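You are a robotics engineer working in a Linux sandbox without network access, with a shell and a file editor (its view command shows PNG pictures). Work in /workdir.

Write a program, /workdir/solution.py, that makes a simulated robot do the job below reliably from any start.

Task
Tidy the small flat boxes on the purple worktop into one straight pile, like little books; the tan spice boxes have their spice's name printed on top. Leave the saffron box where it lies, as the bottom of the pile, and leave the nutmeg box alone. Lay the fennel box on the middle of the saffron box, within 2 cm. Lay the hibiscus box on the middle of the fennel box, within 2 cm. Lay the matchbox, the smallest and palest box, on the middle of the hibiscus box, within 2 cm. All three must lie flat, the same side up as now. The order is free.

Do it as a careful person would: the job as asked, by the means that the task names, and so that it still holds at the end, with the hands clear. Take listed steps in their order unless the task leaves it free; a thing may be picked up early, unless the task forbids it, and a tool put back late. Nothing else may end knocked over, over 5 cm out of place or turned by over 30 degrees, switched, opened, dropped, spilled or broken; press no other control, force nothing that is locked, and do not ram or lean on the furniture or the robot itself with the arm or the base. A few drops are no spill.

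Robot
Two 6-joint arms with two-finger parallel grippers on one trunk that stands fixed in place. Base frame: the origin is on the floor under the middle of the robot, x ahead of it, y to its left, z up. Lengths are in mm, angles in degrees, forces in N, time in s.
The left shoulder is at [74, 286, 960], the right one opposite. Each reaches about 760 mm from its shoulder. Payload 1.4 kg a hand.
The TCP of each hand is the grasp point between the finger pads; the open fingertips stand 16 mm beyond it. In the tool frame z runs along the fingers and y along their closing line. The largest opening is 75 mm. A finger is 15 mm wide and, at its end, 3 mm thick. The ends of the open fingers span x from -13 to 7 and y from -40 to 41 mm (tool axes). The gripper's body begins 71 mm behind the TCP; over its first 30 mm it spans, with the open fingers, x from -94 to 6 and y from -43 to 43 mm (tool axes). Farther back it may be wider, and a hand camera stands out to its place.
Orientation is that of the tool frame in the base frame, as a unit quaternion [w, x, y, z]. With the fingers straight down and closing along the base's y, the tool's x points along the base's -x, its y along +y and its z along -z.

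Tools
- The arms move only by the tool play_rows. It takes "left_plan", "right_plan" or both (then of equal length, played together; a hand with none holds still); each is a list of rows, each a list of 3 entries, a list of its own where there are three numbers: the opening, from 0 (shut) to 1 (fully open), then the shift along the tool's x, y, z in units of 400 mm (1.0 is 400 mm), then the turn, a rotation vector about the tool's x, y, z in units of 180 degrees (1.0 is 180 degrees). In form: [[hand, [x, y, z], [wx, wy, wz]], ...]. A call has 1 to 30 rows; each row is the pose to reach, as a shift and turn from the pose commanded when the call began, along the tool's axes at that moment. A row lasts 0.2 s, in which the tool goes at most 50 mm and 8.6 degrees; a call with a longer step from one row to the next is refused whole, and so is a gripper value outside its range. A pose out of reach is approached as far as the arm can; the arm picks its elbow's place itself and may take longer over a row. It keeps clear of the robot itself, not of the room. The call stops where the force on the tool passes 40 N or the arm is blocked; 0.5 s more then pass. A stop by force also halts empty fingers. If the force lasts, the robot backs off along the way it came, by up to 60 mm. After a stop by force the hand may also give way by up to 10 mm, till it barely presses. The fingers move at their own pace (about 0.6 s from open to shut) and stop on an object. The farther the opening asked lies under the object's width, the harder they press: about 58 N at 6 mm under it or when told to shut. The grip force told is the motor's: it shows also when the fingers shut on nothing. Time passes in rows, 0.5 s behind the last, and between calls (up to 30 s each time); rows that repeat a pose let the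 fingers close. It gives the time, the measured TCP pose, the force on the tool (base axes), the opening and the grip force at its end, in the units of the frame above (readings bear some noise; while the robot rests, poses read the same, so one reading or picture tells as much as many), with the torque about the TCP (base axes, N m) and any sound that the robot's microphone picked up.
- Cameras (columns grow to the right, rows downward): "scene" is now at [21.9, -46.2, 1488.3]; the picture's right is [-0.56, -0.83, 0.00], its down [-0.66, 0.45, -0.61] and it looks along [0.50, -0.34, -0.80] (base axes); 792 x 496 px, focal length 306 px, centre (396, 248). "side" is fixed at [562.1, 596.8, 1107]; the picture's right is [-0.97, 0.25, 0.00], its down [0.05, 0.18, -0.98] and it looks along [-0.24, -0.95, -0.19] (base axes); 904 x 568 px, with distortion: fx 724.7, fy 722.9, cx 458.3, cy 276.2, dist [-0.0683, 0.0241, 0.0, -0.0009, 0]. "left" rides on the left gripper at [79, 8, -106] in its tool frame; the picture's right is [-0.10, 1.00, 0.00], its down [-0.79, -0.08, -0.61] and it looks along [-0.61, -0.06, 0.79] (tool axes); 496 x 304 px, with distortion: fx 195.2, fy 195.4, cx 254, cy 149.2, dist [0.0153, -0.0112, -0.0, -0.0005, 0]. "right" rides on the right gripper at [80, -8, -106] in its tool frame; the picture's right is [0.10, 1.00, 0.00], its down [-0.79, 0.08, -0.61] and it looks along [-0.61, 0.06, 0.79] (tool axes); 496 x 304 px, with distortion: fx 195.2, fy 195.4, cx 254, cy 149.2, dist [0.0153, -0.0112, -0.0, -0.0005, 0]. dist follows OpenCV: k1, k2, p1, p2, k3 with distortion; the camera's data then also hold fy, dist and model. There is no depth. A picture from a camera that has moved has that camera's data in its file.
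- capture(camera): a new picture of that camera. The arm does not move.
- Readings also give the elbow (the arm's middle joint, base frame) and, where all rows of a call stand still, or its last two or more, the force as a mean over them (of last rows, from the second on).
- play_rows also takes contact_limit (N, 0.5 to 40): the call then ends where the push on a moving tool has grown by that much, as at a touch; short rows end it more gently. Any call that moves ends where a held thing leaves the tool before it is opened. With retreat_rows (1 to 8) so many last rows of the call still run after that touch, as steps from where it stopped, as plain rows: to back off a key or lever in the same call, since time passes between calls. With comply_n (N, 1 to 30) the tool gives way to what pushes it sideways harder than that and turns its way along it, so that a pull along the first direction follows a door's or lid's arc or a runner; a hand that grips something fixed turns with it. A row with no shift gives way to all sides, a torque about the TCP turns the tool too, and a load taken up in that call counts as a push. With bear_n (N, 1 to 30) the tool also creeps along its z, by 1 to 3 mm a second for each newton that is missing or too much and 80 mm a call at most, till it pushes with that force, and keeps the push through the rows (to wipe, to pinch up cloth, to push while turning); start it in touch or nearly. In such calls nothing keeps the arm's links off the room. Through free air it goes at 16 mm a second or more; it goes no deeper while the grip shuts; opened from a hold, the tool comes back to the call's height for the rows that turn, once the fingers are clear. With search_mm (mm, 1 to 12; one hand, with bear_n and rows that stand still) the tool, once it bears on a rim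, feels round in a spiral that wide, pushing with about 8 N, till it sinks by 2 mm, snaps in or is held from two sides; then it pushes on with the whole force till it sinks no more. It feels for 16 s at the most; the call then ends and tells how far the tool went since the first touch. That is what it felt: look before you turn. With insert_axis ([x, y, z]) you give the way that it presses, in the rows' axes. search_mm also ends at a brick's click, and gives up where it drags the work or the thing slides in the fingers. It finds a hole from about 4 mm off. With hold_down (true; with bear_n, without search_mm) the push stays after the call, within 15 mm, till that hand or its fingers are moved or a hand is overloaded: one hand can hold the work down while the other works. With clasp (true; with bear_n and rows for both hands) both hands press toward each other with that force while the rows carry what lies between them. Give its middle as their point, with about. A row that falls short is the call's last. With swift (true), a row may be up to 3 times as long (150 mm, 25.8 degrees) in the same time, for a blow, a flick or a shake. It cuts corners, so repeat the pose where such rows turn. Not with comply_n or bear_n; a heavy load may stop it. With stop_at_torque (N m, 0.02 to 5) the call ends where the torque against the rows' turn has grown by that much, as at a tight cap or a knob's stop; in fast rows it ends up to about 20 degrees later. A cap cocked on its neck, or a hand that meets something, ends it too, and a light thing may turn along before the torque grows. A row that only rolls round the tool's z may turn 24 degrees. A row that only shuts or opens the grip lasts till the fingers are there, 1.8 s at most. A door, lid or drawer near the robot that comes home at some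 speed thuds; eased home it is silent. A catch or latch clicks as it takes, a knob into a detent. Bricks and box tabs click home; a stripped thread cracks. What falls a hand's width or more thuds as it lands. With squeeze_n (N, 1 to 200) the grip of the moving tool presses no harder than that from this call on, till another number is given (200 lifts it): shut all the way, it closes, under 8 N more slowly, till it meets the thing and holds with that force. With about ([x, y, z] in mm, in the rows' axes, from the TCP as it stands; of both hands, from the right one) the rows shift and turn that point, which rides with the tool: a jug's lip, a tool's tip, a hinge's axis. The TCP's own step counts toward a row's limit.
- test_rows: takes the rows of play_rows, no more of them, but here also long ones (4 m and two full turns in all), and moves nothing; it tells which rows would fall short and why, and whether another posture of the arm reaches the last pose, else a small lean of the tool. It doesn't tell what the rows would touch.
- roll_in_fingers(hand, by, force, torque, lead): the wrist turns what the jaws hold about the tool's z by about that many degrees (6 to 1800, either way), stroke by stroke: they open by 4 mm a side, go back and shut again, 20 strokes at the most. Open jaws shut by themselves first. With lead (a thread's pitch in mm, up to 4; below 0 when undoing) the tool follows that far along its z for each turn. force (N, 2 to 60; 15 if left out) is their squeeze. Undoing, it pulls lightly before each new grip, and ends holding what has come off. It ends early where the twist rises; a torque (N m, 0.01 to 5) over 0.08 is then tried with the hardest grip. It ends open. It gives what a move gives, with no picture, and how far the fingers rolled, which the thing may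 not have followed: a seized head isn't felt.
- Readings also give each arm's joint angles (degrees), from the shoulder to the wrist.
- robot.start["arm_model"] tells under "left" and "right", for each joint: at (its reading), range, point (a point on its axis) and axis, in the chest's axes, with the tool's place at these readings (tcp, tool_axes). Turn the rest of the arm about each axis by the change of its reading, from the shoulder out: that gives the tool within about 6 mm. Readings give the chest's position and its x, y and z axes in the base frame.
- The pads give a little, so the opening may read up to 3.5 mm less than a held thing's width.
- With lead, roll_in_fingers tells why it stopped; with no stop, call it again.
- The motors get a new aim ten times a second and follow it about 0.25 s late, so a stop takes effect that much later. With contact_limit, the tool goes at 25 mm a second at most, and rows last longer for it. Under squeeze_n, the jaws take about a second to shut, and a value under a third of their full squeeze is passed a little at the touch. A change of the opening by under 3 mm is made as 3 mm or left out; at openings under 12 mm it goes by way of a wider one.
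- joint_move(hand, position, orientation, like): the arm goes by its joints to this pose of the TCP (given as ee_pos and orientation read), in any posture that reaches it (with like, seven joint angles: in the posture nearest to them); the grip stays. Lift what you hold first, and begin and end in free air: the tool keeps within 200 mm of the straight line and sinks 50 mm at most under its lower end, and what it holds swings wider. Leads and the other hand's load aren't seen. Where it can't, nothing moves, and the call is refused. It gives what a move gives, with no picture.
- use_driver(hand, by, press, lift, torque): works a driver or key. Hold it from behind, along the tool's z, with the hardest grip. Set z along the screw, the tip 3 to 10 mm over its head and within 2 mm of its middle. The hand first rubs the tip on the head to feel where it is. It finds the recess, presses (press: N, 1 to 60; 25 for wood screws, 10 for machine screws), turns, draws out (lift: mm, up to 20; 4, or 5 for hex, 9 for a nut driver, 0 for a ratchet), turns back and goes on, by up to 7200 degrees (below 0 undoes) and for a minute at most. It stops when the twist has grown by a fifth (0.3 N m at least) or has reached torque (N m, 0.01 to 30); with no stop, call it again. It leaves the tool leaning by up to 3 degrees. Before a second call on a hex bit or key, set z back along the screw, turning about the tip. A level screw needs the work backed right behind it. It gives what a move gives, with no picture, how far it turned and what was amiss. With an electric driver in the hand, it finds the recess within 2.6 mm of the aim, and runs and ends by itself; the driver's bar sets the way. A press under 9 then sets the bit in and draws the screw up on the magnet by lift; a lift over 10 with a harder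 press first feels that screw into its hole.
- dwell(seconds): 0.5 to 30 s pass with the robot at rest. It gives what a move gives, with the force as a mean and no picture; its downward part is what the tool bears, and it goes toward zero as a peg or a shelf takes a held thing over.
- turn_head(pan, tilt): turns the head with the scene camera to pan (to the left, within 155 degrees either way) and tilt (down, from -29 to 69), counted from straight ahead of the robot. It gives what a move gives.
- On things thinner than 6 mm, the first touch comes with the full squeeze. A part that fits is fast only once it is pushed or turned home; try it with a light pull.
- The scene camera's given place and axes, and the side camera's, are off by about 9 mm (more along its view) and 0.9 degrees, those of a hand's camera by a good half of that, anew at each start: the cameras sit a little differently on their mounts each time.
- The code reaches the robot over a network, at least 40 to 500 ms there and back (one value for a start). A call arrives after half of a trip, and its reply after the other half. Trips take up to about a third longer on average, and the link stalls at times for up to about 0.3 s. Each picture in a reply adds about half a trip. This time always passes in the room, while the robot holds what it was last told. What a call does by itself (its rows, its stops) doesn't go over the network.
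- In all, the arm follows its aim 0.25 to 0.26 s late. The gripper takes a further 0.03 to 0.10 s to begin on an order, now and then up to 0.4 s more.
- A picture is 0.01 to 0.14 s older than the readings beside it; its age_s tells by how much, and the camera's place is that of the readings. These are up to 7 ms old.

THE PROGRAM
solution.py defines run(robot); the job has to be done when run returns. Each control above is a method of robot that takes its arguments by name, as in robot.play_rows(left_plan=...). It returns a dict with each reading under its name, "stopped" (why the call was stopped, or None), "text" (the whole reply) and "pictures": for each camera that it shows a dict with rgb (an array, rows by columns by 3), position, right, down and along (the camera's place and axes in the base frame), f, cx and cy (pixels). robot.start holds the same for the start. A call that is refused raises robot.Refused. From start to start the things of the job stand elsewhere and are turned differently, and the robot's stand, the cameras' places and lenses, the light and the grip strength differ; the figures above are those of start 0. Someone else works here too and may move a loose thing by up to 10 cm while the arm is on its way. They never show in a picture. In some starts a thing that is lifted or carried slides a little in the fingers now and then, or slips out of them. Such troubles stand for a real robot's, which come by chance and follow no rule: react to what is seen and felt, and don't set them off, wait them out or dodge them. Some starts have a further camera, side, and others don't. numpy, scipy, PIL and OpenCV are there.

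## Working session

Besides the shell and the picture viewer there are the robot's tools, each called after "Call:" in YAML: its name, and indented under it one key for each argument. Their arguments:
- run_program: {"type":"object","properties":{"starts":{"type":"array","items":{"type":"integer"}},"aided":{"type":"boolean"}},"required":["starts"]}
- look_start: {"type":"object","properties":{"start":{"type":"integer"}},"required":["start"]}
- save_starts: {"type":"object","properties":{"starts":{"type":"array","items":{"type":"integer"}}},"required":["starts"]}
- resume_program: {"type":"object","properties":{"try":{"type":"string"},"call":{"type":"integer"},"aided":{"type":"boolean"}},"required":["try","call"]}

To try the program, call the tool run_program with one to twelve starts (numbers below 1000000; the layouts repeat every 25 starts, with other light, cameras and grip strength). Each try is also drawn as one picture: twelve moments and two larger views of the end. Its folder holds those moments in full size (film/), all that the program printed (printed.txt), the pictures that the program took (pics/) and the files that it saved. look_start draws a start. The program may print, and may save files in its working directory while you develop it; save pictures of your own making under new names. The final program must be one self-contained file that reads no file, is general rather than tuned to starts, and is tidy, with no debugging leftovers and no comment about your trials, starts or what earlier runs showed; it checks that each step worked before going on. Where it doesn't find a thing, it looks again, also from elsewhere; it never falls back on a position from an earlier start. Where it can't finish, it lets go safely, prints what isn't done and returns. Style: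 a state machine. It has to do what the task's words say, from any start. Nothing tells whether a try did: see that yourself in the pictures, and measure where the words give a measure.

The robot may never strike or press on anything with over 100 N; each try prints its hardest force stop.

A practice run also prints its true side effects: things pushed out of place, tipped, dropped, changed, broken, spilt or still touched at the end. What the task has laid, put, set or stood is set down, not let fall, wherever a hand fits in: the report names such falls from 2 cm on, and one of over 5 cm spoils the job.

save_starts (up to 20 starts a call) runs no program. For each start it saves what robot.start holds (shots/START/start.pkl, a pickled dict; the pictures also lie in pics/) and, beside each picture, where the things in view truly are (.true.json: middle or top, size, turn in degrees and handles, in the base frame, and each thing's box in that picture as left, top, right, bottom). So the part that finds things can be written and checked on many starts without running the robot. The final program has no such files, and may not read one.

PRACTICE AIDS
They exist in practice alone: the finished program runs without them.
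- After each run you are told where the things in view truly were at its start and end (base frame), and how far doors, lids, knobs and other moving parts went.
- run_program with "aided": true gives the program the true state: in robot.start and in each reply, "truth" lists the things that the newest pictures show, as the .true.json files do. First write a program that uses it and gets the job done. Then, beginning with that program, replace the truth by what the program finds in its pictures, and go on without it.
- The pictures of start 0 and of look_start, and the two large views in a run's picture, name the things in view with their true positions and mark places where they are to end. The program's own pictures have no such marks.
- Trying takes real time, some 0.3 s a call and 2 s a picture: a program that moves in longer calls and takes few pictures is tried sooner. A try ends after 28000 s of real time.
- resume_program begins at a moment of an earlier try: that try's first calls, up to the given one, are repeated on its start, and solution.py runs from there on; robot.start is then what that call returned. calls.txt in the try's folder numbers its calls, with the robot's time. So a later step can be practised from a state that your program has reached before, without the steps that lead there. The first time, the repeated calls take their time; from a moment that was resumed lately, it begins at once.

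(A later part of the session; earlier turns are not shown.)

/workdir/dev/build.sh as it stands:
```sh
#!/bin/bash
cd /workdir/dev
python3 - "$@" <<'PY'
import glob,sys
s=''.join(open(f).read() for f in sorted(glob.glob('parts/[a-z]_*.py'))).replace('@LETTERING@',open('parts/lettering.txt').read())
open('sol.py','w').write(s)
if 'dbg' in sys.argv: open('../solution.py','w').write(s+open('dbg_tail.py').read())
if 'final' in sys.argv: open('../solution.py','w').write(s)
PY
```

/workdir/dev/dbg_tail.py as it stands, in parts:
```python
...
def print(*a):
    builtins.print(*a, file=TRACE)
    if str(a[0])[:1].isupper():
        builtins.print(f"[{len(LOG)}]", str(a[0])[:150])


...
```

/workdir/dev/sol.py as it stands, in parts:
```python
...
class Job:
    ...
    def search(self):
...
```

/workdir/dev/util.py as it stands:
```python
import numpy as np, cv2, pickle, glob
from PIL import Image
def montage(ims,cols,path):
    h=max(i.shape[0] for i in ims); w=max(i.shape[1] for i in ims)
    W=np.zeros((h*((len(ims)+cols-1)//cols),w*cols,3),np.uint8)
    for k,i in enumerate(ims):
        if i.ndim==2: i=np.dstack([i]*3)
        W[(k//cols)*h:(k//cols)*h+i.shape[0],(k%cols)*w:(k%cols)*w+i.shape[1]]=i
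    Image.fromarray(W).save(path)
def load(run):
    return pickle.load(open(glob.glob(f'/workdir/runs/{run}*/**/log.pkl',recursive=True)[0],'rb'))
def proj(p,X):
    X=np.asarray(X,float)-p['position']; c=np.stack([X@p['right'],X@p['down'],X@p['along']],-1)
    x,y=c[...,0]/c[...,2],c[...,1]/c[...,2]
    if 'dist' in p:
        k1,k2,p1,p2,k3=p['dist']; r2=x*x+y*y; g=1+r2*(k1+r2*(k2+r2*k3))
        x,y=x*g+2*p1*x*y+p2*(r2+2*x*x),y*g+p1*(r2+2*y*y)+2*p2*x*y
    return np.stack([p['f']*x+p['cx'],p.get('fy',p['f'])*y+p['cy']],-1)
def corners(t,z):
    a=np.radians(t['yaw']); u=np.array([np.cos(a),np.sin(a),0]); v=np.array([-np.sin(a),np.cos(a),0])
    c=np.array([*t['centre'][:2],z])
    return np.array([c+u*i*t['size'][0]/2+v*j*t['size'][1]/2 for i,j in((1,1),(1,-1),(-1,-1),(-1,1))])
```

```bash
cd /workdir/dev; ./build.sh dbg; cat dbg_tail.py; cat brief.sh; wc -l ../solution.py
```

```text
# ======================================================================== development logging only
import pickle, time, traceback
np.set_printoptions(precision=1, suppress=True, linewidth=220)
LOG, FINDS, NOW = [], [], {"state": "", "truth": {}, "clock": 0, "pic": -1}
import builtins
TRACE = open("trace.txt", "w")
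def print(*a):
    builtins.print(*a, file=TRACE)
    if str(a[0])[:1].isupper():
        builtins.print(f"[{len(LOG)}]", str(a[0])[:150])


class Logged:
    def __init__(self, robot):
        self.robot, self.start, self.Refused = robot, robot.start, robot.Refused

    def __getattr__(self, name):
        def call(**k):
            r = getattr(self.robot, name)(**k)
            LOG.append((name, NOW["state"], dict(r), k))
            NOW["clock"] = r.get("clock", NOW["clock"])
            if name == "capture":
                NOW["pic"] = len(LOG) - 1
            for t in r.get("truth", []) or []:
                if "size" in t:
                    old = NOW["truth"].get(t["name"])
                    if old and np.linalg.norm(np.subtract(old["centre"], t["centre"])) > 1.5 and (NOW["state"] not in ("lift", "carry", "aim", "set_down") or t["name"] != NOW.get("held")):
                        print("      TRUTH", t["name"], old["centre"], "->", t["centre"], "yaw", t["yaw"], "tilt", t["tilt"])
                    NOW["truth"][t["name"]] = t
            return r
        return call


def euler(R):
    e = Rotation.from_matrix(R @ FINGERS_DOWN).as_euler("ZXY", degrees=True)
    return np.array([e[0], -e[2], e[1]])


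_play = Arm.play
def play(self, poses, **o):
    try:
        _play(self, poses, **o)
    finally:
        r = LOG[-1][2]
        print(f"    {len(LOG):3} t{NOW['clock']:.0f} {self.side[0]} n{len(poses.position):2} hand", self.hand.position, euler(self.hand.axes),
              "lag", self.reading.position - self.aim.position, rotation_vector(self.reading.axes @ self.aim.axes.T),
              "m", np.array([m.min() for m in self.margins(poses)]), "w", self.width, "F", r.get(self.side + "_contact_force"), r.get("stopped") or "")
Arm.play = play

_find = find_box
def find_box(view, near, radius, *a, **k):
    b = _find(view, near, radius, *a, **k)
    FINDS.append((NOW["pic"], NOW["state"], near.name, (near.position, near.axes), radius, b and (b.position, b.axes, b.score),
                  (view.camera.position, view.camera.axes), np.packbits(view.clear > 0)))
    if b:
        d = near.inverse @ b
        print(f"      find {near.name[:4]} pic {NOW['pic']} score {b.score:.2f} rim {b.rim:.2f} in tool", b.position, "vs expected", d.position, f"yaw {wrap(d.yaw,180):.1f} tilt {d.tilt:.1f}")
    else:
        print(f"      find {near.name[:4]} pic {NOW['pic']} NONE r={radius}")
    return b

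_correct = Arm.correct
def correct(self, hand):
    _correct(self, hand)
    print("      corr", self.correction.position, rotation_vector(self.correction.axes), "hand", self.hand.position, euler(self.hand.axes),
          "mount", self.mount.position - self.nominal_mount.position)
Arm.correct = correct

_replan = Job.replan
def replan(self):
    _replan(self)
    p = self.plan
    g = p.box.inverse @ p.pick
    NOW["held"] = p.box.name
    print(f"  PLAN {p.box.name} {p.arm.side} cost {p.cost:.1f} w {p.width} pick", p.pick.position, euler(p.pick.axes), "in box", g.position, euler(g.axes),
          "->", p.support.name if p.support else "SPOT", p.goal.position, round(float(p.goal.yaw)))
Job.replan = replan

_over = Overview.fit_under
def fit_under(self, top, hidden, others):
    h, v = _over(self, top, hidden, others)
    T = NOW["truth"]
    true = np.subtract(T[top.name]["centre"], T[h[0].name]["centre"])[:2] if top.name in T and h[0].name in T else None
    print(f"  overhang {v:.1f} offset", (top.position - h[0].position)[:2], "true", true, "support moved", (h[0].position - hidden[0].position)[:2])
    return h, v
Overview.fit_under = fit_under

def wrap_state(name):
    f = getattr(Job, name)
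    def g(self):
        NOW["state"] = name
        print(f"== {name} t={NOW['clock']}")
        try:
            out = f(self)
        except Setback:
            raise
        except Exception:
            builtins.print("BUG", traceback.format_exc()[-500:])
            print(traceback.format_exc())
            raise
        if name == "survey":
            for b in self.boxes.values():
                print("  ", b.name, b.position, round(float(b.yaw), 1), b.name in self.overview.boxes and round(self.overview.boxes[b.name].score, 2))
        return out
    setattr(Job, name, g)
for s in State:
    if s is not State.DONE:
        wrap_state(s.name.lower())


def run(robot):
    job = None
    try:
        job = Job(Logged(robot))
        job.run()
    except Exception:
        builtins.print(traceback.format_exc()[-600:])
        print(traceback.format_exc())
    finally:
        pickle.dump((robot.start, LOG, FINDS), open("log.pkl", "wb"))
        builtins.print("calls", len(LOG), "clock", NOW["clock"], "setbacks", job and job.setbacks, "detours", job and sum(job.detours.values()))
        TRACE.close()
#!/bin/bash
# brief.sh RUN [max lines]
grep -E "^[A-Z]|PLAN|overhang|TRUTH|NONE|Error|File" $(find /workdir/runs/$1 -name trace.txt) | cut -c1-210 | head -${2:-60}
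1466 ../solution.py
```

Call:
run_program:
  starts: [80,150,162,200,206,208,210,214]
  aided: true

```text
start 80: the program ran to its end; ended at 162 s after 106 calls; force stops 0; side effects: none; picture: runs/024_start80/film.png
truly, at the start (base frame, mm): fennel box middle [547.0, -407.0, 833.0], turned -90.0 degrees; saffron box middle [534.0, -152.0, 833.0], turned -85.0 degrees; hibiscus box middle [379.0, -45.0, 833.0], turned -90.0 degrees; matchbox middle [453.0, -168.0, 832.0], turned 133.0 degrees
truly, at the end (base frame, mm): fennel box middle [535.0, -151.0, 849.0], turned 96.0 degrees; saffron box middle [535.0, -152.0, 833.0], turned -85.0 degrees; hibiscus box middle [534.0, -150.0, 865.0], turned 96.0 degrees; matchbox middle [536.0, -149.0, 880.0], turned 95.0 degrees; oven knob middle [322.0, 718.0, 734.0], turned to 0.0 degrees (shut 0.0, open 210.0)
truly, parts that move: oven knob turns from 0 (shut) to 210 (open) degrees: 0 at the start, 0 to 0 on the way, 0 at the end; middle corner cupboard door turns from 0 (shut) to 100 (open) degrees: 0 at the start, 0 to 0 on the way, 0 at the end
[42] The fennel box lies 4 mm from the middle of the saffron box.
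[76] The hibiscus box lies 3 mm from the middle of the fennel box.
[106] The matchbox lies 3 mm from the middle of the hibiscus box.
[106] The pile is done.
calls 106 clock 161.9 setbacks 0 detours 0

start 150: the program ran to its end; ended at 173 s after 110 calls; force stops 0; side effects: none; picture: runs/024_start150/film.png
truly, at the start (base frame, mm): fennel box middle [606.0, -332.0, 833.0], turned -90.0 degrees; saffron box middle [576.0, -67.0, 833.0], turned -2.0 degrees; hibiscus box middle [463.0, -3.0, 833.0], turned -90.0 degrees; matchbox middle [448.0, -164.0, 832.0], turned -15.0 degrees
truly, at the end (base frame, mm): fennel box middle [582.0, -67.0, 849.0], turned -2.0 degrees; saffron box middle [577.0, -67.0, 833.0], turned -2.0 degrees; hibiscus box middle [584.0, -72.0, 865.0], turned 178.0 degrees; matchbox middle [584.0, -77.0, 880.0], turned -4.0 degrees; oven knob middle [372.0, 718.0, 734.0], turned to 0.0 degrees (shut 0.0, open 210.0)
truly, parts that move: oven knob turns from 0 (shut) to 210 (open) degrees: 0 at the start, 0 to 0 on the way, 0 at the end; middle corner cupboard door turns from 0 (shut) to 100 (open) degrees: 0 at the start, 0 to 0 on the way, 0 at the end; cooker gas valve turns from 0 (shut) to 90 (open) degrees: 0 at the start, 0 to 0 on the way, 0 at the end
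[8] APPROACH: the fennel box is not where it was seen
[50] The fennel box lies 0 mm from the middle of the saffron box.
[80] The hibiscus box lies 2 mm from the middle of the fennel box.
[110] The matchbox lies 8 mm from the middle of the hibiscus box.
[110] The pile is done.
calls 110 clock 172.8 setbacks 1 detours 0

start 162: the program ran to its end; ended at 242 s after 172 calls; force stops 0; side effects: none; picture: runs/024_start162/film.png
truly, at the start (base frame, mm): fennel box middle [461.0, -193.0, 833.0], turned -90.0 degrees; saffron box middle [610.0, -289.0, 833.0], turned -117.0 degrees; hibiscus box middle [516.0, 27.0, 833.0], turned -90.0 degrees; matchbox middle [404.0, -90.0, 832.0], turned 66.0 degrees; nutmeg box middle [640.0, -183.0, 833.0], turned -90.0 degrees
truly, at the end (base frame, mm): fennel box middle [615.0, -288.0, 849.0], turned -116.0 degrees; saffron box middle [611.0, -288.0, 833.0], turned -117.0 degrees; hibiscus box middle [618.0, -286.0, 865.0], turned -116.0 degrees; matchbox middle [622.0, -289.0, 880.0], turned 66.0 degrees; oven knob middle [322.0, 668.0, 734.0], turned to 0.0 degrees (shut 0.0, open 210.0); front right burner knob middle [322.0, 755.0, 734.0], turned to 0.0 degrees (shut 0.0, open 160.0)
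truly, parts that move: oven knob turns from 0 (shut) to 210 (open) degrees: 0 at the start, 0 to 0 on the way, 0 at the end; front right burner knob turns from 0 (shut) to 160 (open) degrees: 0 at the start, 0 to 0 on the way, 0 at the end; middle corner cupboard door turns from 0 (shut) to 100 (open) degrees: 0 at the start, 0 to 0 on the way, 0 at the end; cooker gas valve turns from 0 (shut) to 90 (open) degrees: 0 at the start, 0 to 0 on the way, 0 at the end
[37] The fennel box lies 4 mm from the middle of the saffron box.
[70] The hibiscus box lies 0 mm from the middle of the fennel box.
[106] The matchbox lies 37 mm from the middle of the hibiscus box.
[106] The matchbox is laid anew.
[138] The hibiscus box lies 4 mm from the middle of the fennel box.
[172] The matchbox lies 4 mm from the middle of the hibiscus box.
[172] The pile is done.
calls 172 clock 242.2 setbacks 0 detours 1

start 200: the program ran to its end; ended at 163 s after 104 calls; force stops 0; side effects: none; picture: runs/024_start200/film.png
truly, at the start (base frame, mm): fennel box middle [606.0, -332.0, 833.0], turned -90.0 degrees; saffron box middle [576.0, -67.0, 833.0], turned -2.0 degrees; hibiscus box middle [463.0, -3.0, 833.0], turned -90.0 degrees; matchbox middle [448.0, -164.0, 832.0], turned -15.0 degrees
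truly, at the end (base frame, mm): fennel box middle [578.0, -67.0, 849.0], turned -2.0 degrees; saffron box middle [577.0, -67.0, 833.0], turned -2.0 degrees; hibiscus box middle [580.0, -72.0, 865.0], turned 178.0 degrees; matchbox middle [579.0, -77.0, 880.0], turned -3.0 degrees; oven knob middle [372.0, 718.0, 734.0], turned to 0.0 degrees (shut 0.0, open 210.0)
truly, parts that move: oven knob turns from 0 (shut) to 210 (open) degrees: 0 at the start, 0 to 0 on the way, 0 at the end; middle corner cupboard door turns from 0 (shut) to 100 (open) degrees: 0 at the start, 0 to 0 on the way, 0 at the end
[41] The fennel box lies 5 mm from the middle of the saffron box.
[74] The hibiscus box lies 7 mm from the middle of the fennel box.
[104] The matchbox lies 5 mm from the middle of the hibiscus box.
[104] The pile is done.
calls 104 clock 163.0 setbacks 0 detours 0

start 206: the program ran to its end; ended at 182 s after 103 calls; force stops 0; side effects: none; picture: runs/024_start206/film.png
truly, at the start (base frame, mm): fennel box middle [600.0, -101.0, 833.0], turned -90.0 degrees; saffron box middle [569.0, 24.0, 833.0], turned 9.0 degrees; hibiscus box middle [522.0, 181.0, 833.0], turned -90.0 degrees; matchbox middle [432.0, 82.0, 832.0], turned 99.0 degrees
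truly, at the end (base frame, mm): fennel box middle [570.0, 21.0, 849.0], turned -171.0 degrees; saffron box middle [569.0, 24.0, 833.0], turned 9.0 degrees; hibiscus box middle [569.0, 21.0, 865.0], turned 10.0 degrees; matchbox middle [574.0, 17.0, 880.0], turned 10.0 degrees; oven knob middle [322.0, 718.0, 734.0], turned to 0.0 degrees (shut 0.0, open 210.0)
truly, parts that move: oven knob turns from 0 (shut) to 210 (open) degrees: 0 at the start, 0 to 0 on the way, 0 at the end; cooker gas valve turns from 0 (shut) to 90 (open) degrees: 0 at the start, 0 to 0 on the way, 0 at the end
[35] The fennel box lies 2 mm from the middle of the saffron box.
[65] The hibiscus box lies 0 mm from the middle of the fennel box.
[103] The matchbox lies 5 mm from the middle of the hibiscus box.
[103] The pile is done.
calls 103 clock 181.8 setbacks 0 detours 0

start 208: the program ran to its end; ended at 208 s after 138 calls; force stops 0; side effects: none; picture: runs/024_start208/film.png
truly, at the start (base frame, mm): fennel box middle [589.0, -155.0, 833.0], turned -90.0 degrees; saffron box middle [560.0, 97.0, 833.0], turned 2.0 degrees; hibiscus box middle [446.0, 156.0, 833.0], turned -90.0 degrees; matchbox middle [401.0, 52.0, 832.0], turned -27.0 degrees
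truly, at the end (base frame, mm): fennel box middle [562.0, 97.0, 849.0], turned -178.0 degrees; saffron box middle [561.0, 97.0, 833.0], turned 2.0 degrees; hibiscus box middle [561.0, 96.0, 865.0], turned 3.0 degrees; matchbox middle [561.0, 98.0, 880.0], turned 5.0 degrees; oven knob middle [322.0, 718.0, 734.0], turned to 0.0 degrees (shut 0.0, open 210.0)
truly, parts that move: oven knob turns from 0 (shut) to 210 (open) degrees: 0 at the start, 0 to 0 on the way, 0 at the end; middle corner cupboard door turns from 0 (shut) to 100 (open) degrees: 0 at the start, 0 to 0 on the way, 0 at the end; cooker gas valve turns from 0 (shut) to 90 (open) degrees: 0 at the start, 0 to 0 on the way, 0 at the end
[73] The fennel box lies 0 mm from the middle of the saffron box.
[103] The hibiscus box lies 2 mm from the middle of the fennel box.
[138] The matchbox lies 2 mm from the middle of the hibiscus box.
[138] The pile is done.
calls 138 clock 207.8 setbacks 0 detours 1

start 210: the program ran to its end; ended at 203 s after 150 calls; force stops 0; side effects: none; picture: runs/024_start210/film.png
truly, at the start (base frame, mm): fennel box middle [550.0, -272.0, 833.0], turned -90.0 degrees; saffron box middle [587.0, -111.0, 833.0], turned 92.0 degrees; hibiscus box middle [463.0, -17.0, 833.0], turned -90.0 degrees; matchbox middle [428.0, -292.0, 832.0], turned 162.0 degrees; nutmeg box middle [690.0, -146.0, 833.0], turned -90.0 degrees
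truly, at the end (base frame, mm): fennel box middle [590.0, -111.0, 849.0], turned -90.0 degrees; saffron box middle [587.0, -110.0, 833.0], turned 92.0 degrees; hibiscus box middle [593.0, -113.0, 865.0], turned -93.0 degrees; matchbox middle [594.0, -117.0, 880.0], turned -93.0 degrees; oven knob middle [372.0, 668.0, 734.0], turned to 0.0 degrees (shut 0.0, open 210.0); front right burner knob middle [372.0, 755.0, 734.0], turned to 0.0 degrees (shut 0.0, open 160.0)
truly, parts that move: oven knob turns from 0 (shut) to 210 (open) degrees: 0 at the start, 0 to 0 on the way, 0 at the end; front right burner knob turns from 0 (shut) to 160 (open) degrees: 0 at the start, 0 to 0 on the way, 0 at the end; cooker gas valve turns from 0 (shut) to 90 (open) degrees: 0 at the start, 0 to 0 on the way, 0 at the end; middle corner cupboard door turns from 0 (shut) to 100 (open) degrees: 0 at the start, 0 to 0 on the way, 0 at the end
[47] The fennel box lies 0 mm from the middle of the saffron box.
[76] The hibiscus box lies 4 mm from the middle of the fennel box.
[82] GRIP: the matchbox is no longer where it was
[150] The matchbox lies 4 mm from the middle of the hibiscus box.
[150] The pile is done.
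calls 150 clock 203.1 setbacks 1 detours 1

start 214: the program ran to its end; ended at 244 s after 173 calls; force stops 0; side effects: none; picture: runs/024_start214/film.png
truly, at the start (base frame, mm): fennel box middle [430.0, -310.0, 833.0], turned -90.0 degrees; saffron box middle [516.0, 69.0, 833.0], turned -10.0 degrees; hibiscus box middle [508.0, 164.0, 833.0], turned -90.0 degrees; matchbox middle [512.0, -100.0, 832.0], turned -152.0 degrees; nutmeg box middle [640.0, -43.0, 833.0], turned -90.0 degrees
truly, at the end (base frame, mm): fennel box middle [522.0, 69.0, 849.0], turned -11.0 degrees; saffron box middle [517.0, 69.0, 833.0], turned -10.0 degrees; hibiscus box middle [519.0, 66.0, 865.0], turned -10.0 degrees; matchbox middle [519.0, 65.0, 880.0], turned 170.0 degrees; oven knob middle [322.0, 718.0, 734.0], turned to 0.0 degrees (shut 0.0, open 210.0)
truly, parts that move: oven knob turns from 0 (shut) to 210 (open) degrees: 0 at the start, 0 to 0 on the way, 0 at the end; middle corner cupboard door turns from 0 (shut) to 100 (open) degrees: 0 at the start, 0 to 0 on the way, 0 at the end; cooker gas valve turns from 0 (shut) to 90 (open) degrees: 0 at the start, 0 to 0 on the way, 0 at the end
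[69] The fennel box lies 3 mm from the middle of the saffron box.
[103] The hibiscus box lies 5 mm from the middle of the fennel box.
[173] The matchbox lies 2 mm from the middle of the hibiscus box.
[173] The pile is done.
calls 173 clock 244.3 setbacks 0 detours 2
```

```bash
cd /workdir/dev; ./brief.sh 024_start162; echo; awk '/PLAN matchbox/{f=1} f' ../runs/024_start162/trace.txt | head -90 | cut -c1-200
```

```text
  PLAN fennel box right cost 4.9 w 60.0 pick [ 461.  -200.5  845.7] [-89.8 -25.    0. ] in box [ 6.8  0.  12.7] [ -0. -25.   0.] -> saffron box [ 613.7 -291.1  849. ] -116
  PLAN fennel box right cost 3.3 w 60.0 pick [ 461.  -206.5  845.7] [-89.8 -25.    0. ] in box [12.8  0.  12.7] [ -0. -25.   0.] -> saffron box [ 613.7 -291.1  849. ] -116
      TRUTH fennel box [461.0, -193.0, 833.0] -> [463.0, -193.0, 833.0] yaw -90.0 tilt 0
      TRUTH fennel box [613.0, -289.0, 852.0] -> [613.0, -289.0, 849.0] yaw -115.0 tilt 0
  overhang 2.7 offset [ 3.5 -0.7] true [3. 0.] support moved [0.4 1.3]
The fennel box lies 4 mm from the middle of the saffron box.
  PLAN hibiscus box right cost 9.1 w 60.0 pick [517.8  18.  845.5] [-80.9 -30.    0. ] in box [13.9  1.3 12.5] [  9. -30.   0.] -> fennel box [ 617.7 -290.5  865. ] -115
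  PLAN hibiscus box right cost 7.0 w 60.0 pick [517.8  18.  845.5] [-80.9 -30.    0. ] in box [13.9  1.3 12.5] [  9. -30.   0.] -> fennel box [ 617.7 -290.5  865. ] -115
  overhang 3.7 offset [ 0. -0.] true [2. 0.] support moved [2.6 0.4]
The hibiscus box lies 0 mm from the middle of the fennel box.
  PLAN matchbox right cost 6.3 w 53.0 pick [394.4 -85.3 845.5] [-23.3  30.    0. ] in box [ 0.   8.  13.5] [-90.  30.   0.] -> hibiscus box [ 620.3 -290.   880. ] -116
      TRUTH matchbox [404.0, -90.0, 832.0] -> [397.0, -111.0, 832.0] yaw 65.0 tilt 0
      TRUTH matchbox [397.0, -111.0, 832.0] -> [390.0, -132.0, 832.0] yaw 64.0 tilt 0
  PLAN matchbox right cost 4.0 w 53.0 pick [394.4 -85.3 845.5] [-23.3  30.    0. ] in box [ 0.   8.  13.5] [-90.  30.   0.] -> hibiscus box [ 620.3 -290.   880. ] -116
      TRUTH matchbox [390.0, -132.0, 832.0] -> [384.0, -151.0, 832.0] yaw 63.0 tilt 0
      TRUTH matchbox [384.0, -151.0, 832.0] -> [383.0, -153.0, 832.0] yaw 63.0 tilt 0
      find hibi pic 88 NONE r=45
  overhang 27.4 offset [  3.5 -36.9] true [-3.  1.] support moved [-12.5 -22. ]
The matchbox lies 37 mm from the middle of the hibiscus box.
The matchbox is laid anew.
  PLAN matchbox right cost 9.5 w 36.0 pick [ 615.3 -294.7  895.7] [-118.5  -25.     0. ] in box [-6.8  0.4 15.7] [177. -25.   0.] -> SPOT [ 490. -240.  832.] 90
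  PLAN matchbox right cost 7.8 w 36.0 pick [ 615.6 -294.9  895.7] [-115.5  -25.     0. ] in box [-6.8  0.  15.7] [180. -25.   0.] -> SPOT [ 490. -240.  832.] 90
      TRUTH matchbox [489.0, -240.0, 834.0] -> [490.0, -240.0, 832.0] yaw 89.0 tilt 0
  overhang 2.6 offset [ 3.5 -0.7] true [3. 0.] support moved [10.4 22.6]
The hibiscus box lies 4 mm from the middle of the fennel box.
  PLAN matchbox right cost 5.8 w 36.0 pick [ 489.4 -249.9  845.5] [-90.8 -30.    0. ] in box [-8.  -0.  13.5] [180. -30.   0.] -> hibiscus box [ 621.8 -290.2  880. ] -116
  PLAN matchbox right cost 5.0 w 36.0 pick [ 489.4 -249.9  845.5] [-90.8 -30.    0. ] in box [-8.  -0.  13.5] [180. -30.   0.] -> hibiscus box [ 621.8 -290.2  880. ] -116
      TRUTH matchbox [490.0, -240.0, 832.0] -> [492.0, -240.0, 832.0] yaw 90.0 tilt 0
      TRUTH matchbox [622.0, -288.0, 883.0] -> [622.0, -289.0, 880.0] yaw 66.0 tilt 0
  overhang 3.6 offset [ 3.6 -0.7] true [ 4. -3.] support moved [1.  0.2]
The matchbox lies 4 mm from the middle of the hibiscus box.
The pile is done.

  PLAN matchbox right cost 6.3 w 53.0 pick [394.4 -85.3 845.5] [-23.3  30.    0. ] in box [ 0.   8.  13.5] [-90.  30.   0.] -> hibiscus box [ 620.3 -290.   880. ] -116
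== approach t=99.3
      TRUTH matchbox [404.0, -90.0, 832.0] -> [397.0, -111.0, 832.0] yaw 65.0 tilt 0
     71 t107 r n18 hand [393.  -84.9 908. ] [-22.8  30.    0.5] lag [0.1 0.7 5.8] [ 0.7 -0.   0.1] m [ 13.3 114.9] w 75.1 F [-0.1, 0.6, 1.9] 
      TRUTH matchbox [397.0, -111.0, 832.0] -> [390.0, -132.0, 832.0] yaw 64.0 tilt 0
      find matc pic 71 score 0.97 rim 1.00 in tool [ 31.6 -30.9  79. ] vs expected [-29.7  -2.8  -8.7] yaw -2.1 tilt 1.8
      corr [ 8.4 33.6  2.9] [-3.1 -0.2  4.8] hand [400.8 -53.5 915.4] [-20.8  30.8  -1. ] mount [ 4.4  6.3 -9.8]
  PLAN matchbox right cost 4.0 w 53.0 pick [394.4 -85.3 845.5] [-23.3  30.    0. ] in box [ 0.   8.  13.5] [-90.  30.   0.] -> hibiscus box [ 620.3 -290.   880. ] -116
== grip t=107.3
      TRUTH matchbox [390.0, -132.0, 832.0] -> [384.0, -151.0, 832.0] yaw 63.0 tilt 0
     73 t111 r n 1 hand [399.7 -54.5 913.4] [-20.7  30.9  -1.1] lag [-0.6 -0.   3.6] [0.7 0.  0.1] m [ 85.5 114.9] w 68.9 F [0.8, -0.5, 1.2] 
     74 t112 r n 5 hand [394.8 -84.3 874.3] [-23.3  30.5  -1.4] lag [-0.1  0.9 -2.6] [-0.7  0.2  0.1] m [ 87.4 115.1] w 68.9 F [4.2, 6.6, -0.5] 
     75 t114 r n 3 hand [393.9 -85.8 863.7] [-23.6  29.9   0.2] lag [-0.5  0.4 -2.4] [-0.5  0.3 -0.2] m [106.7 117.1] w 68.9 F [2.6, 3.3, -0.2] 
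      find matc pic 75 score 0.93 rim 1.00 in tool [  4.6 -27.9  33.3] vs expected [-27.9  -4.4   0.1] yaw -0.6 tilt 0.4
      corr [15.4 60.9  2.9] [-2.9  0.2  5.3] hand [401.2 -58.  863.4] [-23.   29.5   0.2] mount [ 4.4  6.3 -9.8]
     77 t116 r n 6 hand [394.2 -84.7 863.5] [-23.1  29.8  -0.1] lag [-0.4  1.4 -2.7] [-0.4  0.5 -0.1] m [113. 118.] w 68.9 F [2.8, 2.3, -0.4] 
      find matc pic 77 score 0.95 rim 1.00 in tool [ 9.6 -1.3 30.9] vs expected [-0.7  1.3 -0.1] yaw 0.2 tilt 0.1
      corr [16.9 61.1  3. ] [-3.   0.2  5.1] hand [395.9 -84.4 863.6] [-23.5  29.7  -0.2] mount [ 4.4  6.3 -9.8]
     79 t118 r n 4 hand [394.8 -86.  851.9] [-23.1  30.4   0.9] lag [0.2 0.8 3.7] [ 0.1 -0.3 -0.1] m [119.4 123.8] w 68.9 F [0.8, 0.9, 1.4] 
      find matc pic 79 score 0.94 rim 1.00 in tool [ 3.8  0.3 21.1] vs expected [ 0.4 -0.3 -0.4] yaw 0.0 tilt 0.1
      corr [16.5 60.8  3.4] [-2.9  0.3  5.1] hand [394.7 -86.1 852.1] [-23.2  30.4   0.9] mount [ 4.4  6.3 -9.8]
     81 t119 r n 2 hand [392.9 -87.  844.5] [-23.2  29.9   0. ] lag [-1.  -0.7  2.5] [ 0.2 -0.3 -0. ] m [127.6 123.6] w 68.9 F [-2.8, -1.0, 4.9] 
      find matc pic 81 score 0.93 rim 1.00 in tool [-0.6  2.  15.6] vs expected [ 0.1  0.5 -0.4] yaw 0.0 tilt 0.1
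      corr [16.8 60.5  3.7] [-2.9  0.3  5.1] hand [393.4 -87.1 845.2] [-23.2  29.9   0.1] mount [ 4.4  6.3 -9.8]
     83 t120 r n 1 hand [393.2 -87.3 845.3] [-23.2  29.9   0.1] lag [-0.1 -0.2 -0.9] [ 0.  -0.1  0. ] m [126.8 123.5] w 68.9 F [-0.2, -0.1, 0.3] 
      TRUTH matchbox [384.0, -151.0, 832.0] -> [383.0, -153.0, 832.0] yaw 63.0 tilt 0
     84 t122 r n 1 hand [392.7 -87.  845.2] [-23.1  30.   -0. ] lag [-0.6  0.1 -1. ] [-0.1 -0.   0.1] m [126.8 123.5] w 52.4 F [-1.2, -1.1, -0.2] 
== lift t=121.7
     85 t123 r n 3 hand [392.  -87.5 869.5] [-23.1  29.5  -0.8] lag [-1.3 -0.4 -6.7] [-0.6  0.7  0.2] m [112.9 123.5] w 52.4 F [-0.9, -0.4, -1.9] 
     86 t124 r n 2 hand [394.5 -86.8 878.3] [-23.1  30.1   0.5] lag [ 0.5 -0.2 -3.6] [-0.2  0.4  0.2] m [112.5 123.2] w 52.4 F [1.0, 0.5, -1.8] 
      find matc pic 86 score 0.91 rim 1.00 in tool [-0.7  0.3 15.7] vs expected [ 0.3  0.3 -0. ] yaw -0.2 tilt 0.2
== carry t=123.9
     88 t130 r n23 hand [ 598.9 -364.2  924.3] [-25.8  30.6   0.1] lag [0.9 1.2 5.6] [-0.3 -0.4 -0.1] m [ 39.8 123.2] w 52.4 F [-11.6, 3.8, -1.6] 
== aim t=129.6
      find matc pic 88 score 0.89 rim 1.00 in tool [-1.2  0.2 16.4] vs expected [ 0.2 -0.7 -0.3] yaw -0.2 tilt 0.3
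      find hibi pic 88 NONE r=45
      find hibi pic 88 score 0.98 rim 0.48 in tool [ 57.6 132.7  33.3] vs expected [-57.2 -19.7   1.6] yaw 3.5 tilt 1.2
== carry t=129.6
     90 t134 r n 7 hand [ 610.5 -268.6  930.1] [-21.9  29.4   0.1] lag [-0.4 -0.9  2.1] [ 0.  -0.2  0.2] m [ 32.5 188.8] w 52.4 F [-9.8, -0.9, -2.6] 
== aim t=134.2
      find matc pic 90 score 0.88 rim 1.00 in tool [-1.1  0.3 16.2] vs expected [0.3 0.2 0.1] yaw 0.0 tilt 0.2
      find hibi pic 90 score 0.99 rim 0.55 in tool [26.9 46.7 57.3] vs expected [-5.1  3.6  2.2] yaw 0.3 tilt 0.8
      corr [12.1 56.9  1.6] [-2.5  1.   4.8] hand [ 606.1 -271.9  928. ] [-22.2  28.7   0.2] mount [ 4.4  6.3 -9.8]
      corr [12.1 56.9  1.6] [-2.5  1.   4.8] hand [ 606.1 -271.9  928. ] [-22.2  28.7   0.2] mount [ 4.4  6.3 -9.8]
     92 t137 r n 4 hand [ 617.6 -225.4  918.2] [-22.1  29.7   0. ] lag [-1.6  0.6  4.7] [ 0.3 -0.3  0.3] m [ 26.8 179.3] w 52.4 F [-7.2, -1.6, -0.8] 
== set_down t=136.6
      find matc pic 92 score 0.89 rim 1.00 in tool [-1.1  0.2 16.3] vs expected [ 0.2 -0.1 -0. ] yaw 0.1 tilt 0.2
     94 t138 r n 3 hand [ 620.6 -226.4  910.3] [-22.3  29.9  -0.1] lag [0.2 1.  7.6] [ 0.4 -0.5  0.4] m [ 27.4 179.2] w 52.4 F [0.8, 0.5, 1.9] 
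     95 t139 r n 2 hand [ 618.9 -227.3  899. ] [-22.6  29.5  -0.6] lag [-0.   0.4  3. ] [ 0.2 -0.1  0.3] m [ 30.6 179.1] w 52.4 F [-3.9, -0.5, -0.4] 
     96 t140 r n 2 hand [ 619.5 -226.5  896.8] [-22.5  29.6  -0.5] lag [0.4 0.7 6.2] [ 0.3 -0.3  0.3] m [ 33.1 179. ] w 52.4 F [-5.7, -0.4, 1.0] 
     97 t141 r n 1 hand [ 620.2 -226.6  892.4] [-22.5  29.8  -0.5] lag [1.4 0.7 5.8] [ 0.2 -0.5  0.3] m [ 35.5 179. ] w 52.4 F [2.8, 0.4, 1.3] 
     98 t142 r n 1 hand [ 621.8 -227.1  891.8] [-22.6  30.3  -0.2] lag [3.8 0.3 9.2] [ 0.2 -1.   0.2] m [ 37.5 179. ] w 52.4 F [7.1, 0.9, 3.3] 
     99 t143 r n 1 hand [ 622.1 -227.3  891.3] [-22.5  30.7   0. ] lag [ 6.  -0.2 12.7] [ 0.2 -1.5  0.3] m [ 40.6 178.9] w 52.4 F [5.2, 0.4, 5.2] 
    100 t144 r n 3 hand [ 622.1 -229.   892.7] [-22.7  30.7  -0.1] lag [ 0.  -1.7  0.4] [-0.1 -0.  -0.2] m [ 36.9 179.1] w 52.4 F [-7.9, 0.1, -1.4] 
== release t=143.8
    101 t145 r n 1 hand [ 621.8 -227.6  892.9] [-22.7  30.7  -0.1] lag [-0.3 -0.3  0.6] [-0.1 -0.  -0.2] m [ 36.9 179.5] w 68.2 F [-6.4, -1.1, -1.2] 
    102 t146 r n 5 hand [ 623.8 -227.8  941.5] [-22.6  31.3   0.3] lag [ 1.7 -0.5  4.2] [-0.  -0.6 -0.1] m [ 19.9 179.5] w 68.2 F [-2.3, -0.7, -0.8] 
    103 t148 r n 1 hand [ 623.9 -227.9  941.8] [-22.6  31.3   0.3] lag [ 1.8 -0.6  4.5] [-0.  -0.6 -0.1] m [ 19.9 179.5] w 75.1 F [0.5, 0.4, 0.4] 
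== survey t=147.6
    104 t152 r n19 hand [ 250.9 -439.3  992.9] [-30.   -0.6  -0.2] lag [ 2.7  0.1 -2.6] [ 0.1 -0.  -0.1] m [ 16.9 179.9] w 75.1 F [2.9, -1.7, 1.4] 
   fennel box [ 620.3 -290.   849. ] -115.0 False
   hibiscus box [ 627.5 -229.9  865. ] -112.3 False
   matchbox [ 618.5 -288.8  880. ] 64.5 0.86
   nutmeg box [ 644.  -182.2  833. ] -90.1 0.91
   saffron box [ 616.8 -289.3  833. ] -116.1 False
== choose t=153.1
  overhang 27.4 offset [  3.5 -36.9] true [-3.  1.] support moved [-12.5 -22. ]
The matchbox lies 37 mm from the middle of the hibiscus box.
The matchbox is laid anew.
  PLAN matchbox right cost 9.5 w 36.0 pick [ 615.3 -294.7  895.7] [-118.5  -25.     0. ] in box [-6.8  0.4 15.7] [177. -25.   0.] -> SPOT [ 490. -240.  832.] 90
== approach t=153.1
    107 t161 r n19 hand [ 612.  -296.4  952.9] [-118.1  -24.5    0.1] lag [-0.6 -1.5 -0.4] [-0.3  0.2  0.3] m [ 4.2 20.5] w 75.1 F [-0.2, 0.1, -0.2] 
      find matc pic 107 score 0.98 rim 0.99 in tool [ 27.3 -18.7  90.4] vs expected [52.6 16.3  2.2] yaw 2.3 tilt 1.5
      corr [ 3.4  2.8 -0.4] [-2.3  2.5  2.5] hand [ 604.6 -352.1  951.2] [-120.5  -24.    -1.2] mount [  5.5   4.2 -10.5]
  PLAN matchbox right cost 7.8 w 36.0 pick [ 615.6 -294.9  895.7] [-115.5  -25.     0. ] in box [-6.8  0.  15.7] [180. -25.   0.] -> SPOT [ 490. -240.  832.] 90
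== grip t=160.7
    109 t164 r n 1 hand [ 604.3 -350.4  946.6] [-120.7  -24.    -1.3] lag [ 0.4 -1.4 -4.7] [-0.1  0.2  0.1] m [ 7.8 20.5] w 49.9 F [10.5, -5.2, 1.3] 
    110 t166 r n 6 hand [ 613.9 -294.3  929.6] [-115.5  -24.8   -0.6] lag [-1.3 -0.8 -5.8] [0.  0.8 0.1] m [ 8.5 18.3] w 49.9 F [4.5, -2.0, 0.0] 
    111 t168 r n 4 hand [ 617.4 -295.   914. ] [-115.5  -25.     0.2] lag [ 0.4 -0.9 -5.5] [-0.   0.6  0.2] m [15.1 18.2] w 49.9 F [7.9, -1.6, 0.5] 
      find matc pic 111 score 0.93 rim 0.93 in tool [-6.3 -2.6 31.9] vs expected [ 0.9 -0.9  2.9] yaw -0.1 tilt 2.2
      corr [ 1.   2.1 -3.4] [-1.8  0.3  2.6] hand [ 616.3 -297.2  911.4] [-115.4  -26.5    1.9] mount [  5.5   4.2 -10.5]
    113 t169 r n 1 hand [ 616.3 -294.   926.5] [-115.3  -26.3    1.5] lag [ 2.4 -1.5  7.8] [ 0.4 -1.4  0.3] m [12.3 17.4] w 49.9 F [-5.8, 1.8, 0.1] 
      find matc pic 113 score 0.97 rim 0.99 in tool [-15.1  -3.5  46. ] vs expected [ 0.   0.2 -1. ] yaw 0.1 tilt 0.9
      corr [ 1.   2.7 -2.3] [-2.7  0.3  2.5] hand [ 617.5 -295.1  928.1] [-115.3  -25.5    2. ] mount [  5.5   4.2 -10.5]
    115 t170 r n 3 hand [ 613.5 -293.   912.4] [-115.8  -24.6   -0.2] lag [ 1.5 -1.3  7. ] [-0.  -1.   0.1] m [11.5 17.1] w 49.9 F [2.4, -1.9, 0.8] 
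      find matc pic 115 score 0.94 rim 0.91 in tool [-7.   0.9 32.3] vs expected [0.5 0.1 0.2] yaw 0.1 tilt 0.9
      corr [ 0.4  2.4 -2.6] [-3.1 -0.6  2.4] hand [ 614.3 -294.5  912.2] [-115.9  -24.6    0.7] mount [  5.5   4.2 -10.5]
    117 t172 r n 4 hand [ 613.2 -293.6  891.9] [-115.5  -24.4   -0.3] lag [ 0.5 -1.3  3.4] [-0.4 -0.5  0.1] m [11.7 17.3] w 49.9 F [-11.0, 2.4, -0.3] 
      find matc pic 117 score 0.93 rim 0.90 in tool [ 0.6  0.9 14.4] vs expected [-0.9  0.  -0.5] yaw -0.1 tilt 0.4
      corr [ 0.8  3.1 -2.1] [-2.7 -0.4  2.5] hand [ 615.  -294.4  892.8] [-115.5  -24.7   -0.6] mount [  5.5   4.2 -10.5]
```

```bash
cd /workdir/dev; ./brief.sh 024_start210; cat show.py; cat hv2.py
```

```text
  PLAN fennel box right cost 8.0 w 60.0 pick [ 545.1 -298.3  845.5] [-93.7 -30.    0. ] in box [ 8.  -0.4 12.5] [ -3. -30.   0.] -> saffron box [ 584.  -130.1  849. ] 91
  PLAN fennel box right cost 6.2 w 60.0 pick [ 545.5 -298.3  845.5] [-90.7 -30.    0. ] in box [ 8.   0.  12.5] [ -0. -30.   0.] -> saffron box [ 584.  -130.1  849. ] 91
      TRUTH fennel box [550.0, -272.0, 833.0] -> [552.0, -272.0, 833.0] yaw -90.0 tilt 0
      TRUTH fennel box [589.0, -112.0, 856.0] -> [590.0, -112.0, 849.0] yaw -90.0 tilt 0
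  overhang 2.3 offset [ 0. -0.] true [ 3. -1.] support moved [ 2.4 -0.2]
The fennel box lies 0 mm from the middle of the saffron box.
  PLAN hibiscus box right cost 9.4 w 60.0 pick [461.2 -48.6 845.5] [-84.4 -30.    0. ] in box [14.   0.8 12.5] [  6. -30.   0.] -> fennel box [ 586.4 -130.3  865. ] -91
  PLAN hibiscus box right cost 7.2 w 60.0 pick [461.2 -48.6 845.5] [-84.4 -30.    0. ] in box [14.   0.8 12.5] [  6. -30.   0.] -> fennel box [ 586.4 -130.3  865. ] -91
      TRUTH hibiscus box [591.0, -113.0, 868.0] -> [591.0, -113.0, 865.0] yaw -93.0 tilt 0
  overhang 2.3 offset [ 3.  -2.6] true [ 1. -2.] support moved [-1.6  0.7]
The hibiscus box lies 4 mm from the middle of the fennel box.
  PLAN matchbox right cost 5.9 w 53.0 pick [ 420.3 -316.4  845.5] [71.8 30.   0. ] in box [-0.   8.  13.5] [-90.  30.   0.] -> hibiscus box [ 587.8 -132.1  880. ] -94
  PLAN matchbox right cost 4.5 w 53.0 pick [ 420.3 -316.4  845.5] [71.8 30.   0. ] in box [-0.   8.  13.5] [-90.  30.   0.] -> hibiscus box [ 587.8 -132.1  880. ] -94
      TRUTH matchbox [428.0, -292.0, 832.0] -> [434.0, -245.0, 832.0] yaw 158.0 tilt 0
      TRUTH matchbox [434.0, -245.0, 832.0] -> [436.0, -235.0, 832.0] yaw 158.0 tilt 0
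      find matc pic 81 NONE r=15
GRIP: the matchbox is no longer where it was
  PLAN matchbox right cost 9.2 w 36.0 pick [ 431.  -251.5  844.5] [-22.7  -0.    0. ] in box [ 0.   0.  12.5] [180.  -0.   0.] -> SPOT [ 460. -240.  832.] 30
  PLAN matchbox right cost 8.5 w 36.0 pick [ 431.  -251.5  844.5] [-22.7  -0.    0. ] in box [ 0.   0.  12.5] [180.  -0.   0.] -> SPOT [ 460. -240.  832.] 30
  PLAN matchbox right cost 5.5 w 53.0 pick [ 457.4 -233.2  845.5] [-59.9  30.    0. ] in box [ 0.  -8.  13.5] [90. 30.  0.] -> hibiscus box [ 587.8 -132.1  880. ] -94
  PLAN matchbox right cost 4.2 w 53.0 pick [ 457.4 -233.2  845.5] [-59.9  30.    0. ] in box [ 0.  -8.  13.5] [90. 30.  0.] -> hibiscus box [ 587.8 -132.1  880. ] -94
  overhang 2.2 offset [-0.  -4.5] true [ 1. -4.] support moved [1.7 1. ]
The matchbox lies 4 mm from the middle of the hibiscus box.
The pile is done.
import sys
from util import *
from sol import *
def overlay(L,F,k,z=1.5):
    p=list(L[k][2]['pictures'].values())[0]
    im=cv2.resize(p['rgb'],None,fx=z,fy=z,interpolation=cv2.INTER_CUBIC)
    for pic,state,name,near,rad,res,cam,clear in F:
        if pic!=k: continue
        v=View(p,Pose(*cam))
        for b,col in ((near,(0,120,255)),(res,(0,255,0))):
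            if b is None or (col[1]==120 and res): continue
            B=Box(b[0],b[1],name); u=v.project(B.points(rim_points(v,B)))
            cv2.polylines(im,[np.round(((u+.5)*z-.5)*8).astype(np.int32)],True,col,1,cv2.LINE_AA,3)
    cv2.putText(im,f'{k} {L[k][1]}',(4,im.shape[0]-8),0,.6,(255,255,0),2)
    return im
if __name__=='__main__':
    st,L,F=load(sys.argv[1])
    ks=[int(a) for a in sys.argv[2:]] or [k for k,l in enumerate(L) if l[0]=='capture' and l[1] not in('','survey')]
    z=1.5 if len(ks)<=4 else 1 if len(ks)<=12 else .75
    montage([overlay(L,F,k,z) for k in ks],2 if len(ks)<=4 else 3 if len(ks)<=12 else 4,'/tmp/a.png')
import sys
from util import *
from sol import *
ims=[]
for a in sys.argv[1:]:
    r,k,n=a.split(':'); st,L,F=load(r); k=int(k); T={}
    while not (L[k][0]=='capture' and L[k][1]=='survey'): k+=1
    for l in L[:k+1]:
        for t in l[2].get('truth',[]) or []: T[t['name']]=t
    t=[t for m,t in T.items() if m.startswith(n)][0]; p=L[k][2]['pictures']['scene']
    o=View(p,camera_pose(p)); c=o.project(np.array(t['centre'])).astype(int)
    print(a,k,t['centre'],t['yaw'],t['tilt'])
    im=np.pad(np.clip(white_balanced(p)['rgb'],0,255).astype(np.uint8),((60,60),(60,60),(0,0)))[c[1]+20:c[1]+100,c[0]+10:c[0]+110]
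    ims.append(cv2.resize(im,None,fx=4,fy=4,interpolation=cv2.INTER_CUBIC))
montage(ims,4,'/tmp/a.png')
```

```bash
cd /workdir/dev; cat > /tmp/jumps.py <<'E'
import glob,re,numpy as np
out={}
for f in sorted(glob.glob('/workdir/runs/0[12]*/trace.txt')):
    st=''
    for l in open(f):
        if l.startswith('=='): st=l.split()[1]; k=0
        m=re.search(r'find (\w+) pic (\d+) score.*vs expected \[(.*?)\]',l)
        if m and st in('grip','aim','approach'):
            v=np.array(m[3].split(),float); k+=1
            if st=='aim' and k==1: continue
            out.setdefault(st+('1' if st=='grip' and k==1 else ''),[]).append((round(np.hypot(*v[:2]),1),f.split('/')[3],m[2]))
for s,v in out.items():
    a=np.array([x[0] for x in v]); print(s,len(a),np.percentile(a,[50,90,99]),sorted(v)[::-1][:10])
E
python3 /tmp/jumps.py
```

```text
approach 417 [ 7.3   24.14  52.848] [(np.float64(72.5), '015_start54', '67'), (np.float64(71.5), '011_start10', '78'), (np.float64(55.1), '024_start162', '107'), (np.float64(53.6), '018_start77', '167'), (np.float64(53.2), '016_start131', '254'), (np.float64(51.0), '013_start27', '286'), (np.float64(46.3), '018_start77', '163'), (np.float64(44.7), '024_start150', '7'), (np.float64(44.6), '022_start150', '7'), (np.float64(42.4), '015_start62', '67')]
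grip1 339 [1.1 2.8 4.9] [(np.float64(47.9), '018_start86', '122'), (np.float64(28.2), '024_start162', '75'), (np.float64(6.6), '011_start6', '10'), (np.float64(4.9), '017_start85', '42'), (np.float64(4.9), '017_start85', '154'), (np.float64(4.9), '015_start56', '30'), (np.float64(4.8), '016_start106', '10'), (np.float64(4.5), '013_start25', '11'), (np.float64(4.2), '016_start81', '10'), (np.float64(4.2), '015_start56', '48')]
grip 739 [0.4 1.1 2. ] [(np.float64(4.9), '018_start86', '124'), (np.float64(3.5), '018_start82', '162'), (np.float64(2.7), '018_start84', '196'), (np.float64(2.7), '011_start0', '13'), (np.float64(2.6), '018_start84', '65'), (np.float64(2.3), '024_start214', '148'), (np.float64(2.1), '016_start106', '16'), (np.float64(2.0), '018_start86', '128'), (np.float64(2.0), '017_start76', '182'), (np.float64(2.0), '017_start76', '111')]
aim 258 [ 5.    14.93  33.043] [(np.float64(76.2), '018_start86', '141'), (np.float64(60.5), '024_start162', '88'), (np.float64(33.1), '015_start52', '48'), (np.float64(33.0), '018_start77', '75'), (np.float64(32.3), '010_start2', '49'), (np.float64(29.9), '013_start27', '106'), (np.float64(28.0), '018_start80', '54'), (np.float64(25.0), '022_start164', '132'), (np.float64(23.9), '018_start80', '301'), (np.float64(23.6), '013_start27', '143')]
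```

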